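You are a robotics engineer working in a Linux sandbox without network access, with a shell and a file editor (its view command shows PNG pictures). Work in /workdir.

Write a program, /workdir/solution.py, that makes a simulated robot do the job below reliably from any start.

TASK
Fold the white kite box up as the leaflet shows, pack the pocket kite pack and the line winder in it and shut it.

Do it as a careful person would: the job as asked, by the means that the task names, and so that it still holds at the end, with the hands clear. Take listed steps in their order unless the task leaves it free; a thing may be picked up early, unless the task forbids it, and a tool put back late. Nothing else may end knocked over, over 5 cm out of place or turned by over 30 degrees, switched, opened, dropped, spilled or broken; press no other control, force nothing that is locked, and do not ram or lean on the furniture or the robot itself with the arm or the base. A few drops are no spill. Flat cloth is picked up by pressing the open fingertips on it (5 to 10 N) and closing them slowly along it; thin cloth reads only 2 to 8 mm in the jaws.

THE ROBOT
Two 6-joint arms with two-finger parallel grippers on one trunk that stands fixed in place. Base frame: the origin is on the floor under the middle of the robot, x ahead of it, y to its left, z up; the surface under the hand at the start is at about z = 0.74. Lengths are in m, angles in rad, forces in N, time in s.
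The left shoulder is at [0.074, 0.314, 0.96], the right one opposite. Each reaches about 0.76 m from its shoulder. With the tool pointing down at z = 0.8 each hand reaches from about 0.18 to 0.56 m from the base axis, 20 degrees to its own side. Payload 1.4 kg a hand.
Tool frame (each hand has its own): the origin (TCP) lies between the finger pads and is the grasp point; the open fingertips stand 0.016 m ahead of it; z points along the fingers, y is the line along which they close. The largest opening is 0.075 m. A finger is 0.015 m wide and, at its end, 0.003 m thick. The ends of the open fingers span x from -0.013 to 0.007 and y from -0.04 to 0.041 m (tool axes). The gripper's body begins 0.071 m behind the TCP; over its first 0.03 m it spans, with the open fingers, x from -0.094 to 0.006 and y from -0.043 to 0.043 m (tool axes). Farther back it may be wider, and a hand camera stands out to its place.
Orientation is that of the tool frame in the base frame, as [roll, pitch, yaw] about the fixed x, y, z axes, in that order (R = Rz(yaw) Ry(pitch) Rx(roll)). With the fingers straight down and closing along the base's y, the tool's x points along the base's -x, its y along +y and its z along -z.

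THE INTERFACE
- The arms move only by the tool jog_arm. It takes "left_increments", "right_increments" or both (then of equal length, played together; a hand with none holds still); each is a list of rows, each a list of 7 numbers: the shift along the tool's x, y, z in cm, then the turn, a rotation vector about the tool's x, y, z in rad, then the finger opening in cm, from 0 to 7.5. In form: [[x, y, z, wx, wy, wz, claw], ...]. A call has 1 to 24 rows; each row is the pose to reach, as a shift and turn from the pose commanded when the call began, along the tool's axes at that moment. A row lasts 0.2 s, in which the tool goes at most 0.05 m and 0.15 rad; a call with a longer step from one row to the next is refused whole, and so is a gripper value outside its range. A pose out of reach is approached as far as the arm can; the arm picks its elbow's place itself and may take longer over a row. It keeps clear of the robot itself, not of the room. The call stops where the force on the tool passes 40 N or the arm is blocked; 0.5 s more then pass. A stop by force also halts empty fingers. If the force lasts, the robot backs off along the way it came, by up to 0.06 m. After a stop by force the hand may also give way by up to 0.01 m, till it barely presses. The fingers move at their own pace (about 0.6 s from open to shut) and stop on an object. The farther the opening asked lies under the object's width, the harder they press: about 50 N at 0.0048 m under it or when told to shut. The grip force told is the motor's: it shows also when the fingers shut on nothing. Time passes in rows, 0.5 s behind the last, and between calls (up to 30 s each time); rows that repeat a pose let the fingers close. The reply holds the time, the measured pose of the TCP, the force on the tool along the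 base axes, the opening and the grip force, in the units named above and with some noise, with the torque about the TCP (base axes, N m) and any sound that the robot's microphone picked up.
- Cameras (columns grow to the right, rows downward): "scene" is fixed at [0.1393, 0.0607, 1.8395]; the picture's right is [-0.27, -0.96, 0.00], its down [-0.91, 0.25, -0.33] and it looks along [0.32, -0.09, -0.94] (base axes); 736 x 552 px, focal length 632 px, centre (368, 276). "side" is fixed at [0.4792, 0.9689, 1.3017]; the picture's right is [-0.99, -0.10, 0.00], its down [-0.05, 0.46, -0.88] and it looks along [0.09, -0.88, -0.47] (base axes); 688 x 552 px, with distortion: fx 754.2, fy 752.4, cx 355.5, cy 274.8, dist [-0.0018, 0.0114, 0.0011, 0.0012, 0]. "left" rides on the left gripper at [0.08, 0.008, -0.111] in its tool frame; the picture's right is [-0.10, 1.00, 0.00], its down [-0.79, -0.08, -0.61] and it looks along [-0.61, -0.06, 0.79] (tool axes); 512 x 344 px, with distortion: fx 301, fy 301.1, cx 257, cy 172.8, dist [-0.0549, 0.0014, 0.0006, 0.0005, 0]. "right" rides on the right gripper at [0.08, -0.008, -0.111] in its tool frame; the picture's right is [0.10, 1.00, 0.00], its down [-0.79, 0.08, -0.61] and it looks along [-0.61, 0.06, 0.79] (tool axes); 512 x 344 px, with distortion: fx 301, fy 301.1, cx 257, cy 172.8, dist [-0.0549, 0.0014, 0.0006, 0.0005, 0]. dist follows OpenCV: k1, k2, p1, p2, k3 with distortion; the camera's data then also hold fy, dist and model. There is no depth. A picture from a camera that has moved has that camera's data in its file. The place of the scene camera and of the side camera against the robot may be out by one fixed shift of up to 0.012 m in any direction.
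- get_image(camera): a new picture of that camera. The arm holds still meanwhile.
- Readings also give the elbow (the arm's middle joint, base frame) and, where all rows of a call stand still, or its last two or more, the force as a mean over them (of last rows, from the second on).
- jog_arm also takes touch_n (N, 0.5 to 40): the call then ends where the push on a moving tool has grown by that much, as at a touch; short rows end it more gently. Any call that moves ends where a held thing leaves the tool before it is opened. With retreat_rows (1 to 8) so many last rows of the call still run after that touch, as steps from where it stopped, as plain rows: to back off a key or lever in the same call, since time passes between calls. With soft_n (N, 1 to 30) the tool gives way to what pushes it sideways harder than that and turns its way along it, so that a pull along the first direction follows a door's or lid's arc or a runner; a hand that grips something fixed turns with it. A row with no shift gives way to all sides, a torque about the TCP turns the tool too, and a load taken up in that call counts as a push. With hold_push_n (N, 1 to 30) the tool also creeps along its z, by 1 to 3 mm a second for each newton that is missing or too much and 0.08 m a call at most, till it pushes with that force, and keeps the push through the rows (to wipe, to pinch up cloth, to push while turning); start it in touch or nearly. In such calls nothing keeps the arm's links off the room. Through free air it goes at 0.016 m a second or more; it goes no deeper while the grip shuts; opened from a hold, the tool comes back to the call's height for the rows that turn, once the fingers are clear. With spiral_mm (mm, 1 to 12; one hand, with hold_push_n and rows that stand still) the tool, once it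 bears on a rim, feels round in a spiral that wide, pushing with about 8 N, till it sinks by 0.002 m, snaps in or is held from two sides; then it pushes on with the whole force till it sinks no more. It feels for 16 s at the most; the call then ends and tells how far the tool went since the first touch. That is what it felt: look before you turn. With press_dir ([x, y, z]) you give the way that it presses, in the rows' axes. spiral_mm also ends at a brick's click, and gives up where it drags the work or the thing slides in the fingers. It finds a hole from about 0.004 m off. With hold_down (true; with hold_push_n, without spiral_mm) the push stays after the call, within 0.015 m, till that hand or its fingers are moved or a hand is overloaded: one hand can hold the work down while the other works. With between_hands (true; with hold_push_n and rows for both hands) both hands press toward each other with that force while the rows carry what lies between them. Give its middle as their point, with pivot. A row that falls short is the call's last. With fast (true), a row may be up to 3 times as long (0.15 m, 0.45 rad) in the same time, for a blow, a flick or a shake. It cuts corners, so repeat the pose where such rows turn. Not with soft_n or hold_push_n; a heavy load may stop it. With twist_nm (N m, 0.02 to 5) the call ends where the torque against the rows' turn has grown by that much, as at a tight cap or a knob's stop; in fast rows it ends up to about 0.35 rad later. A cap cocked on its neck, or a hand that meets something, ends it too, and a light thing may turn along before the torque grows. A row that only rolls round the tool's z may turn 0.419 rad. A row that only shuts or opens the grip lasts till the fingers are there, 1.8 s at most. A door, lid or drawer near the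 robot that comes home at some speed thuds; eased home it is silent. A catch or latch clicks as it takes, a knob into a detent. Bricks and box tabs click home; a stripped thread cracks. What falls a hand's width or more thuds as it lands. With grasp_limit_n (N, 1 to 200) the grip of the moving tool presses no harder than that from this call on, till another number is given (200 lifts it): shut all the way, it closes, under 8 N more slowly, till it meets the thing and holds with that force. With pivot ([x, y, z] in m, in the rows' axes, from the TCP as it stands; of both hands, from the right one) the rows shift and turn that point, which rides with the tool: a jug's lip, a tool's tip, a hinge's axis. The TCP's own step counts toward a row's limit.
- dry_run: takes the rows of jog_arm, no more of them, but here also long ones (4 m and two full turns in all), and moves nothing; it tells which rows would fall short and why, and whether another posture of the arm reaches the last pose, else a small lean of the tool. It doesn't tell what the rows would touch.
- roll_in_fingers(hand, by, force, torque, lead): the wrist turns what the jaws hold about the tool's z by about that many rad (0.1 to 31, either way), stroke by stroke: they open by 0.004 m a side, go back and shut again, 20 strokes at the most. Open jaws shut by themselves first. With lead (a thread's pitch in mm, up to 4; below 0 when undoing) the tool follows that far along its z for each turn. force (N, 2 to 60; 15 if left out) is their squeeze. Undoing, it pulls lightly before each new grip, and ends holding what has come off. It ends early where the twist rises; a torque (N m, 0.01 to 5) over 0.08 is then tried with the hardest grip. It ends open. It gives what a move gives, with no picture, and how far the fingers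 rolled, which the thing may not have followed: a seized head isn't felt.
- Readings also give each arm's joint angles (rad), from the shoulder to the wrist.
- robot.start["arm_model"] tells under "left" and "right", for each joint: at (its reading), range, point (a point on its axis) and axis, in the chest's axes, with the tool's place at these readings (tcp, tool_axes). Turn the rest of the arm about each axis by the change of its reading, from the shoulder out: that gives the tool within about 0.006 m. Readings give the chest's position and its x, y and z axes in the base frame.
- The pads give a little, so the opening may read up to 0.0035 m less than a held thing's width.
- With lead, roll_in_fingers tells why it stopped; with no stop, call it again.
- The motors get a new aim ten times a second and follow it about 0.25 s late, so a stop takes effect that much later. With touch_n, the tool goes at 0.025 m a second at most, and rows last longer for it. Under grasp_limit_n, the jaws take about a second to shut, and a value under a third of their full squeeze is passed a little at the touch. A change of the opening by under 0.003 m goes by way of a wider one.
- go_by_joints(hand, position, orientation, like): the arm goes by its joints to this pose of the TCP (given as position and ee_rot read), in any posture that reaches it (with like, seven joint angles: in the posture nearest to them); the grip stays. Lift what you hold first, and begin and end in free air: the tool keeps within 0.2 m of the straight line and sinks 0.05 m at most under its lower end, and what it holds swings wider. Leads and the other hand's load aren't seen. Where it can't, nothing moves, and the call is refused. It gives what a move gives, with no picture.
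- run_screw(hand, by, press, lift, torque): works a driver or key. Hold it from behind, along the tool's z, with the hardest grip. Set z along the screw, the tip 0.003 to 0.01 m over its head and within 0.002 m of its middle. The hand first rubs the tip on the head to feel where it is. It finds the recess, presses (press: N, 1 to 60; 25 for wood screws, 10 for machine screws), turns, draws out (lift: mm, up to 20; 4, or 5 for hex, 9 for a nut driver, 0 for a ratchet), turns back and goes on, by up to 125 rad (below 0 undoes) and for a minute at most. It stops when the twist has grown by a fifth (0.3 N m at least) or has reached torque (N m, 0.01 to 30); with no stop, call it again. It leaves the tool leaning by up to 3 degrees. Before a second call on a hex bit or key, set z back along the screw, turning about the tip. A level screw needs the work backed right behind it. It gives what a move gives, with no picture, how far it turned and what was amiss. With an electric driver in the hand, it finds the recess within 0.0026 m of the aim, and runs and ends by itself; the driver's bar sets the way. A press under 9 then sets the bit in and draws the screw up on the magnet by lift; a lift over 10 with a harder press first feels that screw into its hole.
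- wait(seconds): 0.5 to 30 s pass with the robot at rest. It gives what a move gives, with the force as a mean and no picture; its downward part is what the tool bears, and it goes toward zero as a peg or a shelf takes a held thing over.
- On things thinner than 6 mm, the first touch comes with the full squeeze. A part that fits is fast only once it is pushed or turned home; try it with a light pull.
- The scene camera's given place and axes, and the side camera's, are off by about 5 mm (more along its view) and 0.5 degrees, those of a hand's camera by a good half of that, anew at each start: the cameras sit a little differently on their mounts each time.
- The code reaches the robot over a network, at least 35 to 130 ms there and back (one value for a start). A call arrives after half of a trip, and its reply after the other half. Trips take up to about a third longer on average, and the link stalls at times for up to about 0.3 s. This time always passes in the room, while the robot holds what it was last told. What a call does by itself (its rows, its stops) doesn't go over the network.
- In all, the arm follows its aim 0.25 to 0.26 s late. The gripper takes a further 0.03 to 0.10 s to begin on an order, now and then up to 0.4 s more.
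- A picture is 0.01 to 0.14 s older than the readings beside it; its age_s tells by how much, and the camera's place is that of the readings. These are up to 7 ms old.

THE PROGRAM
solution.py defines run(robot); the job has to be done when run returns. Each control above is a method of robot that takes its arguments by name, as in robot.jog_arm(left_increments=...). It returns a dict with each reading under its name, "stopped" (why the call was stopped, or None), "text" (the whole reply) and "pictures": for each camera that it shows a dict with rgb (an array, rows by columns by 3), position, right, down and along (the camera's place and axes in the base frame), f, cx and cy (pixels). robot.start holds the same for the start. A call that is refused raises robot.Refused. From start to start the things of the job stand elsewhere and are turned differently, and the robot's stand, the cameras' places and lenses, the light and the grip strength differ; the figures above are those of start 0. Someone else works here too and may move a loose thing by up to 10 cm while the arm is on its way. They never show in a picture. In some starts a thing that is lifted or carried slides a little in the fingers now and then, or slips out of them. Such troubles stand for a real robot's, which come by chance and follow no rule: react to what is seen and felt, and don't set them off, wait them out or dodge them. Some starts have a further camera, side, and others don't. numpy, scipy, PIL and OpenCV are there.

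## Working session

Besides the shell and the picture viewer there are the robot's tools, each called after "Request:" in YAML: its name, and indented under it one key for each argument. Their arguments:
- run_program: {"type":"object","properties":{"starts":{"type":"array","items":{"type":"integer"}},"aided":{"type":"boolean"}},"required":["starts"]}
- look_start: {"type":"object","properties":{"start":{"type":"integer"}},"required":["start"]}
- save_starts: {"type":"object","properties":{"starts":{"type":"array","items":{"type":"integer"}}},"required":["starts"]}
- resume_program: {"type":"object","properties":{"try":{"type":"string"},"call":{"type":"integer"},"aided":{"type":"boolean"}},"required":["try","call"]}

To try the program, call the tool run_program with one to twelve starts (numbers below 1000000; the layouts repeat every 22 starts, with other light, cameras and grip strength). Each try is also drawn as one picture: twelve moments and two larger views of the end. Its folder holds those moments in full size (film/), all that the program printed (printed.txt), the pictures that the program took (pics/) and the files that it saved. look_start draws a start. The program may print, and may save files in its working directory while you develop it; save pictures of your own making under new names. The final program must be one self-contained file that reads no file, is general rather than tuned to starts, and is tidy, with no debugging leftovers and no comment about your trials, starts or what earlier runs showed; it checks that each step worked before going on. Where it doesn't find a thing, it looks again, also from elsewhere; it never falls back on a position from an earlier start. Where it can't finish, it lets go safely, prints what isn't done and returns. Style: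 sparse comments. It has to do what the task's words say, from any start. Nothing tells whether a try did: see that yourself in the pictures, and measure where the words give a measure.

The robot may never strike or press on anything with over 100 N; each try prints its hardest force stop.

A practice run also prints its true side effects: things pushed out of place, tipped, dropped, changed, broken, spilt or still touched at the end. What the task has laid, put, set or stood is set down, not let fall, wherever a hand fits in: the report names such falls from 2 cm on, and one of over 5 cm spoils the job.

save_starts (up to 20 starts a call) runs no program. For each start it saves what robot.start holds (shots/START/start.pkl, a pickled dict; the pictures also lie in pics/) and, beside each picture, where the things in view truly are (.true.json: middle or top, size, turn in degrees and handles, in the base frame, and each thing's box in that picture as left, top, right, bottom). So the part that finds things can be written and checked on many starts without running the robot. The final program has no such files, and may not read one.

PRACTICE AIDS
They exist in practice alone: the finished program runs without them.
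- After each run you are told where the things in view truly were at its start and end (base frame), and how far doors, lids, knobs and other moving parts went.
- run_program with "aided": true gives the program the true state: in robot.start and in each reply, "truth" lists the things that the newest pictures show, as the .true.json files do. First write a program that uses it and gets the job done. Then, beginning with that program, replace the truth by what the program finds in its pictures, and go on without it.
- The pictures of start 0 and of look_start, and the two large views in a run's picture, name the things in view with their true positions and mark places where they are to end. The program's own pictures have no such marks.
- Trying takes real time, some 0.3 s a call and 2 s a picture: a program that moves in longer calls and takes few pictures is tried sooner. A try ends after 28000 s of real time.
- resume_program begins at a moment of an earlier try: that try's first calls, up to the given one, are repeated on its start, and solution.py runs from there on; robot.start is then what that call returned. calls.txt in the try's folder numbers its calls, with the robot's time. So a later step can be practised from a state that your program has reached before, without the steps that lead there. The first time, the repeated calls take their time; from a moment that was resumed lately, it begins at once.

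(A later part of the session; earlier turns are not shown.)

```bash
cd /workdir && wc -l dev/*.py
```

```text
   136 dev/a_geo.py
   153 dev/b_model.py
   263 dev/c_fit.py
   175 dev/d_robot.py
    26 dev/dry.py
     3 dev/e1.py
    32 dev/e2.py
   115 dev/e_room.py
    11 dev/ed.py
   169 dev/f_sight.py
   303 dev/h_fold.py
   199 dev/i_pack.py
   174 dev/j_job.py
    61 dev/lib0.py
    40 dev/mosaic.py
    22 dev/sheet.py
    48 dev/t_cal.py
    41 dev/t_cal2.py
    18 dev/t_cal3.py
    18 dev/t_cal4.py
    37 dev/t_cal5.py
    47 dev/t_cal6.py
    38 dev/t_cal7.py
    25 dev/t_cal8.py
    13 dev/t_find.py
    31 dev/t_geo.py
    25 dev/t_lib.py
    27 dev/t_look.py
    27 dev/t_scan.py
    28 dev/t_stiff.py
   130 dev/x_dev.py
  2435 total
```

```bash
cd /workdir && cat dev/a_geo.py dev/b_model.py
```

```text
import re
from itertools import product

import cv2
import numpy as np
from scipy.optimize import least_squares
from scipy.spatial.transform import Rotation

# Lengths are in mm. Box frame: u along the box, v toward the lid, z up from the table.
HANDS = ("left", "right")
SIDE = {"left": 1, "right": -1}
EX, EY, EZ = np.eye(3)


def vec(*a):
    return np.array(a, float)


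def unit(v):
    v = np.asarray(v, float)
    return v / np.linalg.norm(v)


def wrap(a):
    return (a + 180.0) % 360.0 - 180.0


def sind(a):
    return np.sin(np.radians(a))


def cosd(a):
    return np.cos(np.radians(a))


def heading(v):
    return np.degrees(np.arctan2(v[1], v[0]))


def rotvec(v):
    return cv2.Rodrigues(np.asarray(v, float))[0]


def turn(axis, degrees):
    return rotvec(np.asarray(axis, float) * np.radians(degrees))


def log_rot(R):
    return cv2.Rodrigues(np.ascontiguousarray(R))[0][:, 0] if np.trace(R) < 2.99 else vec(R[2, 1] - R[1, 2], R[0, 2] - R[2, 0], R[1, 0] - R[0, 1]) / 2


def pose(R=None, p=(0, 0, 0)):
    T = np.eye(4)
    if R is not None:
        T[:3, :3] = R
    T[:3, 3] = p
    return T


def inverse(T):
    return pose(T[:3, :3].T, -T[:3, :3].T @ T[:3, 3])


def apply(T, points):
    return np.asarray(points, float) @ T[:3, :3].T + T[:3, 3]


def about(point, axis, degrees):
    R = turn(axis, degrees)
    return pose(R, point - R @ point)


def blend(A, B, s):
    R = A[:3, :3] @ rotvec(s * log_rot(A[:3, :3].T @ B[:3, :3]))
    return pose(R, A[:3, 3] + s * (B[:3, 3] - A[:3, 3]))


def frame(z, x):
    z = unit(z)
    x = np.asarray(x, float)
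    x = unit(x - z * (x @ z))
    return np.column_stack([x, np.cross(z, x), z])


class Kinematics:
    """Forward and inverse kinematics of one arm, from robot.start["arm_model"]."""
    JOINTS = [0, 1, 3, 4, 5, 6]

    def __init__(self, start, hand):
        model = start["arm_model"][hand]
        chest = 1000 * np.array(start["chest position"])
        self.side = SIDE[hand]
        self.range = np.array(model["range"])[self.JOINTS]
        self.points, self.axes = [], []
        T = np.eye(4)
        for j in self.JOINTS:
            point, axis = 1000 * np.array(model["point"][j]) + chest, unit(model["axis"][j])
            self.points.append(apply(T, point))
            self.axes.append(np.round(T[:3, :3] @ axis))
            T = T @ about(point, axis, -np.degrees(model["at"][j]))
        home = T @ pose(np.array(model["tool_axes"]).T, 1000 * np.array(model["tcp"]) + chest)
        self.home = pose(np.round(home[:3, :3]), home[:3, 3])
        self.wrist = vec(self.points[5][0], self.points[4][1], self.points[4][2])
        self.wrist_in_tool = apply(inverse(self.home), self.wrist)

    def links(self, q):
        T, out = np.eye(4), []
        for point, axis, angle in zip(self.points, self.axes, q):
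            T = T @ about(point, axis, np.degrees(angle))
            out.append(T)
        return out

    def tool(self, q):
        return self.links(q)[-1] @ self.home

    def solve(self, T):
        """Joint angles of the elbow-up posture and their least distance to a limit (rad)."""
        base, shoulder, elbow, pitch = self.points[:4]
        w = apply(T, self.wrist_in_tool) - vec(base[0], base[1], shoulder[2])
        yaw = np.arctan2(w[1], w[0])
        R = rotvec(-yaw * EZ) @ T[:3, :3]
        q5 = np.arccos(np.clip(-self.side * R[1, 2], -1, 1))
        slope = np.arctan2(R[0, 2], R[2, 2]) % (2 * np.pi)
        rest = (rotvec(slope * EY) @ rotvec(q5 * self.axes[4])).T @ R @ self.home[:3, :3].T
        q6 = np.arctan2(rest[0, 2], rest[0, 0])
        upper, fore, last = elbow - shoulder, pitch - elbow, self.wrist[2] - pitch[2]
        r = np.hypot(w[0], w[1]) - (shoulder[0] - base[0]) - last * np.sin(slope)
        h = w[2] - last * np.cos(slope)
        a, b = upper[2], np.hypot(fore[0], fore[2])
        c = (r * r + h * h - a * a - b * b) / (2 * a * b)
        bend = np.arccos(np.clip(c, -1, 1))
        q2 = np.arctan2(r, h) - np.arctan2(b * np.sin(bend), a + b * np.cos(bend))
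        q3 = bend - np.arctan2(fore[0], fore[2])
        q = vec(yaw * self.axes[0][2], q2, q3, slope - q2 - q3, q5, q6)
        stretch = bend - 0.25 if c < 1 else -0.25 - (c - 1)
        return q, min(np.min(q - self.range[:, 0]), np.min(self.range[:, 1] - q), stretch)


HALF = 1.5
TABLE = 740.0


def mirrored(half):
    return half + [(-u, v) for u, v in reversed(half)]


def make_panels():
    """name: (parent, point on the crease, crease axis, outline in the flat blank)."""
    notch = [(7.8, -107.5), (11, -115.3)]
    corner = [(76, 225), (76, 254), (74, 263), (69, 271), (62, 275.3), (55, 276.5)]
    panels = {
        "base": (None, None, None, mirrored([(93.3, -56.5), (93.3, 56.5)])),
        "front": ("base", (0, -56.5), -EX, mirrored([(2, -104.4)] + notch + [(90, -115.3), (90, -56.5)])),
        "back": ("base", (0, 56.5), EX, mirrored([(90, 56.5), (90, 115.4)])),
        "lid": ("back", (0, 115.4), EX, mirrored([(82, 115.4), (82, 225)])),
        "tuck": ("lid", (0, 225), EX, mirrored(corner)),
    }
    ear = [(90, 59.5), (138, 59.5), (141.7, 63), (141.7, 97), (116.5, 111), (90, 113.6)]
    wing = [(82, 117.2), (90, 119), (103, 127.5), (115, 141), (131.3, 165), (131.3, 200), (82, 217)]
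    for s in (1, -1):
        for name, parent, u, outline in (
                ("front ear", "front", 90, [(u, -v) for u, v in ear]),
                ("back ear", "back", 90, ear),
                ("wing", "lid", 82, wing),
                ("outer", "base", 93.3, [(93.3, -57.7), (152.3, -57.7), (152.3, 57.7), (93.3, 57.7)]),
                ("top", ("outer", s), 152.3, [(152.3, -54.3), (159.1, -54.3), (159.1, 54.3), (152.3, 54.3)]),
                ("inner", ("top", s), 159.1, [(159.1, -54), (215.5, -50.5), (215.5, 50.5), (159.1, 54)])):
            panels[name, s] = (parent, (s * u, 0), -s * EY, [(s * a, b) for a, b in outline])
    return panels


PANELS = make_panels()
NAMES = list(PANELS)
OUTLINES = [np.array(PANELS[n][3], float) for n in NAMES]
SLOTS = [np.array([(s * u, t * v) for u, v in ((84, 18), (88.3, 18), (88.3, 41), (84, 41))])
         for s in (1, -1) for t in (1, -1)]


def panel_poses(angles):
    """Pose of each panel's mid-plane in the box frame; points keep their flat (u, v, 0)."""
    out = {"base": pose(None, (0, 0, HALF))}
    for name in NAMES[1:]:
        parent, point, axis, _ = PANELS[name]
        angle = angles.get(name, 0.0)
        out[name] = out[parent] @ about(vec(*point, 0), axis, angle) if angle else out[parent]
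    return out


def inside(outline, points):
    a, b = outline, np.roll(outline, -1, 0)
    x, y = points[:, :1], points[:, 1:2]
    dy = np.where(a[:, 1] == b[:, 1], 1e-9, b[:, 1] - a[:, 1])
    cross = ((a[:, 1] > y) != (b[:, 1] > y)) & (x < a[:, 0] + (y - a[:, 1]) * (b[:, 0] - a[:, 0]) / dy)
    return cross.sum(1) % 2 == 1


def make_rim(spacing=4.5):
    """Points along every panel's border: panel, place, outward normal, panel across a crease."""
    rows = []
    for i, outline in list(enumerate(OUTLINES)) + [(0, slot) for slot in SLOTS]:
        hole = outline is not OUTLINES[i]
        for a, b in zip(outline, np.roll(outline, -1, 0)):
            count = int(np.linalg.norm(b - a) / spacing)
            normal = unit([b[1] - a[1], a[0] - b[0]])
            if inside(outline, np.array([(a + b) / 2 + 0.2 * normal]))[0] != hole:
                normal = -normal
            for k in range(count):
                p = a + (b - a) * (k + 0.5) / count
                across = [j for j, o in enumerate(OUTLINES) if j != i and inside(o, np.array([p + 0.3 * normal]))[0]]
                rows.append((i, *p, *normal, across[0] if across else -1, hole))
    rows = np.array(rows)
    flat = np.zeros((len(rows), 1))
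    return (rows[:, 0].astype(int), np.hstack([rows[:, 1:3], flat]), np.hstack([rows[:, 3:5], flat]),
            rows[:, 5].astype(int), rows[:, 6] > 0)


RIM_PANEL, RIM_POINT, RIM_NORMAL, RIM_ACROSS, RIM_SLOT = make_rim()


def carried(name):
    """The panel and all that hang on it."""
    return [name] + [n for child in NAMES if PANELS[child][0] == name for n in carried(child)]


RIM_MOVED = {name: np.isin(RIM_PANEL, [NAMES.index(n) for n in carried(name)]) for name in NAMES}


def first_hit(poses, origin, points):
    """Where each ray from origin through points first meets the card (1 = at the point)."""
    reach = np.full(len(points), np.inf)
    for T, outline in zip(poses, OUTLINES):
        o, d = (origin - T[:3, 3]) @ T[:3, :3], (points - origin) @ T[:3, :3]
        t = -o[2] / np.where(np.abs(d[:, 2]) < 1e-6, 1e-6, d[:, 2])
        at = o[:2] + t[:, None] * d[:, :2]
        near = np.flatnonzero((t > 0) & (t < reach) & (at > outline.min(0)).all(1) & (at < outline.max(0)).all(1))
        if len(outline) > 4:
            near = near[inside(outline, at[near])]
        reach[near] = t[near]
    return reach


class Box:
    """Pose of the box and the angles of its creases."""

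    def __init__(self, T, angles=None):
        self.T, self.angles = T, dict(angles or {})

    def poses(self):
        return [self.T @ T for T in panel_poses(self.angles).values()]

    def angle(self, name):
        return self.angles.get(name, 0.0)

    def bent(self, changes):
        return Box(self.T, {**self.angles, **changes})

    def crease(self, name, along=0.0):
        """Frame on a crease: x along it, y outward in the parent's plane, z the parent's inner side."""
        parent, point, axis, _ = PANELS[name]
        return self.T @ panel_poses(self.angles)[parent] @ pose(frame(EZ, axis), vec(*point, 0) + along * np.abs(axis))

    def corners(self):
        return np.vstack([apply(T, np.c_[o, np.zeros(len(o))]) for T, o in zip(self.poses(), OUTLINES)])

    def distance(self, points):
        best = np.full(len(points), np.inf)
        for T, outline in zip(self.poses(), OUTLINES):
            p = apply(inverse(T), points)
            edge = np.roll(outline, -1, 0) - outline
            d = p[:, None, :2] - outline
            d -= edge * np.clip((d * edge).sum(2) / (edge * edge).sum(1), 0, 1)[..., None]
            aside = np.where(inside(outline, p), 0, (d * d).sum(2).min(1))
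            best = np.minimum(best, np.sqrt(aside + p[:, 2] ** 2) - HALF)
        return best


def cuboid(xs, ys, zs):
    return np.array([(x, y, z) for x in xs for y in ys for z in zs], float)


def gripper_hulls(width):
    """Convex parts of the gripper in the tool frame."""
    tip, knee = cuboid((-7, 8), (0, 3), (15,)), cuboid((-30, 9), (0, 7.5), (-20,))
    bulge, root = cuboid((-58, 9), (0, 24), (-57,)), cuboid((-94, 9), (0, 24), (-76,))
    hulls = [cuboid((-94, 7), (-45, 45), (-70, -100))]
    for s in (1, -1):
        for part in ((tip, knee), (knee, bulge), (bulge, root)):
            hulls.append((np.vstack(part) + vec(0, width / 2, 0)) * vec(1, s, 1))
    return hulls
```

```bash
cd /workdir && cat dev/d_robot.py dev/e_room.py
```

```text
STIFFNESS = vec(78, 78, 78, 12, 11, 11)
DEADBAND = np.radians([0.24, 0.7, 0.42, 0.4, 0.42, 0.41])
LASH = np.radians([0.13, 0.07, 0.06, 0.03, 0.05, 0.03])
SAG = np.radians([0, 0.05, 0.08, 0.6, 1.0, 0])
FLEX = np.radians([0.05, 0.055, 0.03, 0.3, 0.34, 0.33])
TIP = pose(None, (0, 0, 15))
TRUNK = about(vec(60, 0, 919), EY, -0.95)


class Trouble(Exception):
    pass


class Step:
    """Pose of the point between the fingertips, opening, and the force that the hand is to exert there."""

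    def __init__(self, T, opening=None, force=(0, 0, 0), torque=(0, 0, 0)):
        self.T, self.opening, self.wrench = T, opening, np.r_[force, torque].astype(float)

    def toward(self, other, s):
        wrench = self.wrench + s * (other.wrench - self.wrench)
        return Step(blend(self.T, other.T, s), other.opening, wrench[:3], wrench[3:])


class Arm:
    """One soft arm: turns wanted poses and forces into commands, and readings into true poses."""

    def __init__(self, start, hand):
        self.hand, self.side = hand, SIDE[hand]
        self.kin = Kinematics(start, hand)
        self.offsets, self.lead = np.zeros(6), np.zeros(6)
        self.trunk, self.shift = TRUNK, np.zeros(3)
        self.read(start)
        self.adopt()

    def read(self, reply):
        R = Rotation.from_euler("xyz", reply[self.hand + "_ee_rot"]).as_matrix()
        self.reading = pose(R, 1000 * np.array(reply[self.hand + "_position"]))
        self.joints = self.kin.solve(self.reading)[0]
        self.width = 1000 * reply[self.hand + "_width"]

    def adopt(self):
        self.command, self.wanted = self.reading, self.joints
        self.aim = Step(self.pose, self.width)

    def jacobian(self, q):
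        links = self.kin.links(q)
        tip = (links[-1] @ self.kin.home @ TIP)[:3, 3]
        axes = np.array([T[:3, :3] @ a for T, a in zip(links, self.kin.axes)])
        points = np.array([apply(T, p) for T, p in zip(links, self.kin.points)])
        return np.hstack([np.cross(axes, tip - points) / 1000, axes]).T

    def sag(self, q):
        kin, links = self.kin, self.kin.links(q)
        masses = ((1, 1.47, (kin.points[1] + kin.points[2]) / 2), (2, 0.98, (kin.points[2] + kin.points[3]) / 2),
                  (3, 0.47, kin.wrist - vec(20, 0, 20)), (4, 0.4, kin.wrist), (5, 0.7, apply(kin.home, (-40, 0, -90))))
        torque = np.zeros(6)
        for j in range(1, 5):
            moment = sum(m * (apply(links[i], c) - apply(links[j], kin.points[j])) for i, m, c in masses if i >= j)
            axis = links[j][:3, :3] @ kin.axes[j]
            torque[j] = 0.00981 * (axis[1] * moment[0] - axis[0] * moment[1])
        return SAG * torque

    @property
    def load(self):
        """Joint torques beyond friction."""
        lag = self.kin.solve(self.command)[0] - self.joints
        return STIFFNESS * (lag - np.clip(lag, -DEADBAND, DEADBAND))

    @property
    def force(self):
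        return np.linalg.lstsq(self.jacobian(self.joints)[:3].T, self.load, rcond=None)[0]

    @property
    def pose(self):
        return self.tool_at(self.bent(self.joints)) @ TIP

    def bent(self, q):
        return q + self.sag(q) - FLEX * self.load - LASH * self.lead / DEADBAND

    def tool_at(self, q):
        return pose(None, self.shift) @ self.trunk @ self.kin.tool(q + self.offsets)

    def joints_for(self, T):
        q = self.kin.solve(inverse(self.trunk) @ pose(None, -self.shift) @ T @ inverse(TIP))[0]
        return q - self.offsets - self.sag(q)

    def margin(self, T):
        true = self.kin.solve(T @ inverse(TIP))[1]
        return true if true < -0.05 else self.kin.solve(self.kin.tool(self.joints_for(T)))[1]

    def command_for(self, step):
        """Call in the order of the path: the command leads each joint by its friction."""
        q = self.joints_for(step.T)
        self.lead = np.clip(self.lead + 3 * (q - self.wanted), -DEADBAND, DEADBAND)
        self.wanted = q
        return self.kin.tool(q + self.lead * (1 + LASH / DEADBAND) + (self.jacobian(q).T @ step.wrench) * (1 / STIFFNESS + FLEX))


class Rig:
    """Moves the hands along true poses."""

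    def __init__(self, robot):
        self.robot = robot
        self.arms = {hand: Arm(robot.start, hand) for hand in HANDS}
        self.clicks = 0

    def note(self, reply):
        for arm in self.arms.values():
            arm.read(reply)
        self.reply = reply
        self.clicks += reply["text"].count("click")
        return reply

    def swing(self, arm, T):
        step = Step(T, arm.aim.opening)
        command = arm.command_for(step)
        angles = Rotation.from_matrix(command[:3, :3]).as_euler("xyz")
        self.note(self.robot.go_by_joints(hand=arm.hand, position=(command[:3, 3] / 1000).tolist(),
                                          orientation=angles.tolist()))
        arm.command, arm.aim = command, step

    def move(self, paths, speed=100.0, rest=0, **options):
        """paths: {arm: [Step, ...]}, played together. speed is in mm/s."""
        rows = {arm: [] for arm in paths}
        now = {arm: arm.aim for arm in paths}
        for i in range(max(len(path) for path in paths.values())):
            goal, count = {}, 1
            for arm, path in paths.items():
                a, b = now[arm], path[min(i, len(path) - 1)]
                goal[arm] = b = Step(b.T, a.opening if b.opening is None else b.opening, b.wrench[:3], b.wrench[3:])
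                D = inverse(a.T) @ b.T
                travel = np.linalg.norm(D[:3, 3]) + 2 * np.linalg.norm((b.wrench - a.wrench)[:3])
                count = max(count, travel / (0.2 * speed),
                            np.linalg.norm(log_rot(D[:3, :3])) / min(0.12, 0.04 + speed / 1000))
            count = int(np.ceil(count - 1e-3))
            for arm in paths:
                rows[arm] += [now[arm].toward(goal[arm], k / count) for k in range(1, count + 1)]
            now = goal
        for arm in paths:
            rows[arm] += rows[arm][-1:] * rest
            worst = min(arm.margin(step.T) for step in rows[arm])
            if worst < 0:
                print("out of reach", arm.hand, round(worst, 2))
        return self.play(rows, **options)

    def play(self, rows, **options):
        first, total = 0, len(next(iter(rows.values())))
        while first < total:
            call, ends = dict(options), {}
            for arm, path in rows.items():
                back, call[arm.hand + "_increments"], last = inverse(arm.command), [], np.eye(4)
                for step in path[first:first + 24]:
                    ends[arm] = (arm.command_for(step), step)
                    D = back @ ends[arm][0]
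                    jump = inverse(last) @ D
                    share = min(1, 48 / (np.linalg.norm(jump[:3, 3]) + 1e-6), 0.145 / (np.linalg.norm(log_rot(jump[:3, :3])) + 1e-6))
                    last = blend(last, D, share)
                    row = [*(last[:3, 3] / 10), *log_rot(last[:3, :3]), np.clip(step.opening, 0, 75) / 10]
                    call[arm.hand + "_increments"].append([float(x) for x in row])
                ends[arm] = (arm.command @ last, step)
            reply = self.note(self.robot.jog_arm(**call))
            for arm in rows:
                arm.command, arm.aim = ends[arm]
            if reply["stopped"] or "out of reach" in reply["text"]:
                for arm in rows:
                    arm.adopt()
                row = re.search(r"stopped in row (\d+).*left the tool", reply["text"])
                if not row:
                    return False
                first += max(int(row.group(1)) - 1, 1) - 24
            first += 24
        return True


PLATFORM = vec(160, 945)
BACK_OF_ROOM = 675.0
BALL = np.array([unit(v) for v in product((-1, 0, 1), repeat=3) if any(v)])


def arm_balls(arm, T, opening):
    """Balls (x, y, z, radius) that cover the hand and the forearm."""
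    finger = ((0, 2, -5, 5), (-4, 3, -18, 9), (-9, 4, -34, 13), (-24, 4, -46, 13), (-10, 9, -62, 18), (-38, 9, -68, 18))
    balls = [(x, s * (opening / 2 + y), z, r) for x, y, z, r in finger for s in (1, -1)]
    balls += [(x, y, -105, 23) for x in (-74, -44, -14) for y in (-25, 25)]
    balls += [(-44, 0, -145, 36), (-44, 0, -185, 40), (88, 0, -132, 32), (35, 0, -140, 16)]
    balls = np.array(balls, float)
    balls[:, :3] = apply(T, balls[:, :3])
    links = arm.kin.links(arm.kin.solve(T @ inverse(TIP))[0])
    elbow, pitch = (apply(links[j], arm.kin.points[j]) for j in (2, 3))
    return np.vstack([balls] + [np.r_[pitch + s * (elbow - pitch), 42] for s in np.linspace(0, 1, 5)])


def room_clearance(balls):
    x, z, r = balls[:, 0], balls[:, 2], balls[:, 3]
    platform = np.hypot(np.maximum(x - PLATFORM[0], 0), np.maximum(z - PLATFORM[1], 0))
    leaflet = np.hypot(np.maximum(BACK_OF_ROOM - x, 0), np.maximum(z - TABLE - 280, 0))
    return (np.minimum(np.minimum(platform + 15, leaflet), z - TABLE) - r).min()


def ball_gap(a, b):
    return (np.linalg.norm(a[:, None, :3] - b[:, :3], axis=2) - a[:, 3:] - b[:, 3]).min()


def raised(T, height):
    return pose(T[:3, :3], T[:3, 3] + height * EZ)


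def backed(T, distance):
    return T @ pose(None, (0, 0, -distance))


def leaning(azimuth, elevation, flip=1):
    """Hand whose wrist lies toward this azimuth from its fingertips; with flip 1 the camera is on top."""
    out = vec(cosd(azimuth), sind(azimuth), 0)
    return frame(-out * cosd(elevation) - EZ * sind(elevation), flip * (EZ * cosd(elevation) - out * sind(elevation)))


class Pilot(Rig):
    """Takes a hand through free air, round the box, the things and the other arm."""

    def __init__(self, robot):
        super().__init__(robot)
        self.box = None
        self.things = {}

    def other(self, arm):
        return self.arms["right" if arm.side > 0 else "left"]

    def clearance(self, arm, poses, opening):
        mate = self.other(arm)
        fixed = arm_balls(mate, mate.aim.T, mate.width)
        balls = np.vstack([arm_balls(arm, T, opening) for T in poses])
        gaps = [room_clearance(balls), ball_gap(balls, fixed) - 20]
        if self.box is not None:
            gaps.append((self.box.distance(balls[:, :3]) - balls[:, 3]).min())
        for T in self.things.values():
            gaps.append(ball_gap(balls, np.array([np.r_[apply(T, (x, 0, -8)), 30] for x in (-45, -15, 15, 45)])))
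        return min(gaps)

    def joint_line(self, arm, A, B):
        a, b = (arm.kin.solve(T @ inverse(TIP))[0] for T in (A, B))
        count = int(max(np.abs(b - a).max() / 0.11, np.linalg.norm(B[:3, 3] - A[:3, 3]) / 35)) + 1
        return [arm.kin.tool(a + (b - a) * k / count) @ TIP for k in range(1, count + 1)]

    def rest_pose(self, arm):
        """Beside the box, which the hand's camera sees from there."""
        return pose(frame((0, -0.7 * arm.side, -1), (-0.2, arm.side, 0)), (385, 225 * arm.side, TABLE + 215))

    def route(self, arm, goal, opening):
        start, best = arm.aim.T, None
        rest = self.rest_pose(arm)
        need = min(18, self.clearance(arm, [start], opening) - 2, self.clearance(arm, [goal], opening) - 2)
        options = [[]] + [[raised(start, a), raised(goal, b)] for a, b in ((40, 40), (90, 0), (0, 90), (90, 90), (150, 150))]
        options += [[backed(start, a), backed(goal, b)] for a, b in ((60, 0), (0, 60), (60, 60))]
        options += [[out, rest, into] for out in (start, raised(start, 70), backed(start, 70))
                    for into in (goal, raised(goal, 70), backed(goal, 70))]
        for vias in options:
            if min([arm.margin(T) for T in vias], default=1) < 0.03:
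                continue
            ends = [start] + vias + [goal]
            path = [T for A, B in zip(ends, ends[1:]) if not np.allclose(A, B) for T in self.joint_line(arm, A, B)]
            gap = self.clearance(arm, path or [goal], opening)
            if gap >= need:
                return path
            if best is None or gap > best[0]:
                best = (gap, path)
        if best[0] < min(need, 0) - 8:
            raise Trouble(f"no free way for the {arm.hand} hand")
        return best[1]

    def travel(self, arm, goal, opening=None, speed=200.0):
        if arm.margin(goal) < 0:
            raise Trouble(f"a pose is out of the {arm.hand} hand's reach")
        grip = {} if opening is None else {"grasp_limit_n": 60}
        for _ in range(3):
            path = self.route(arm, goal, max(opening or 0, arm.width)) or [goal]
            if self.move({arm: [Step(T, opening) for T in path]}, speed, **grip):
                if grip and abs(arm.width - opening) > 3:
                    self.move({arm: [Step(goal, opening)]}, rest=6)
                return
            self.move({arm: [Step(raised(arm.aim.T, 15))]})
        raise Trouble(f"the {arm.hand} hand is held up on its way")

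    def park(self, *arms):
        for arm in arms or self.arms.values():
            if not np.allclose(arm.aim.T, self.rest_pose(arm)):
                self.travel(arm, self.rest_pose(arm))
```

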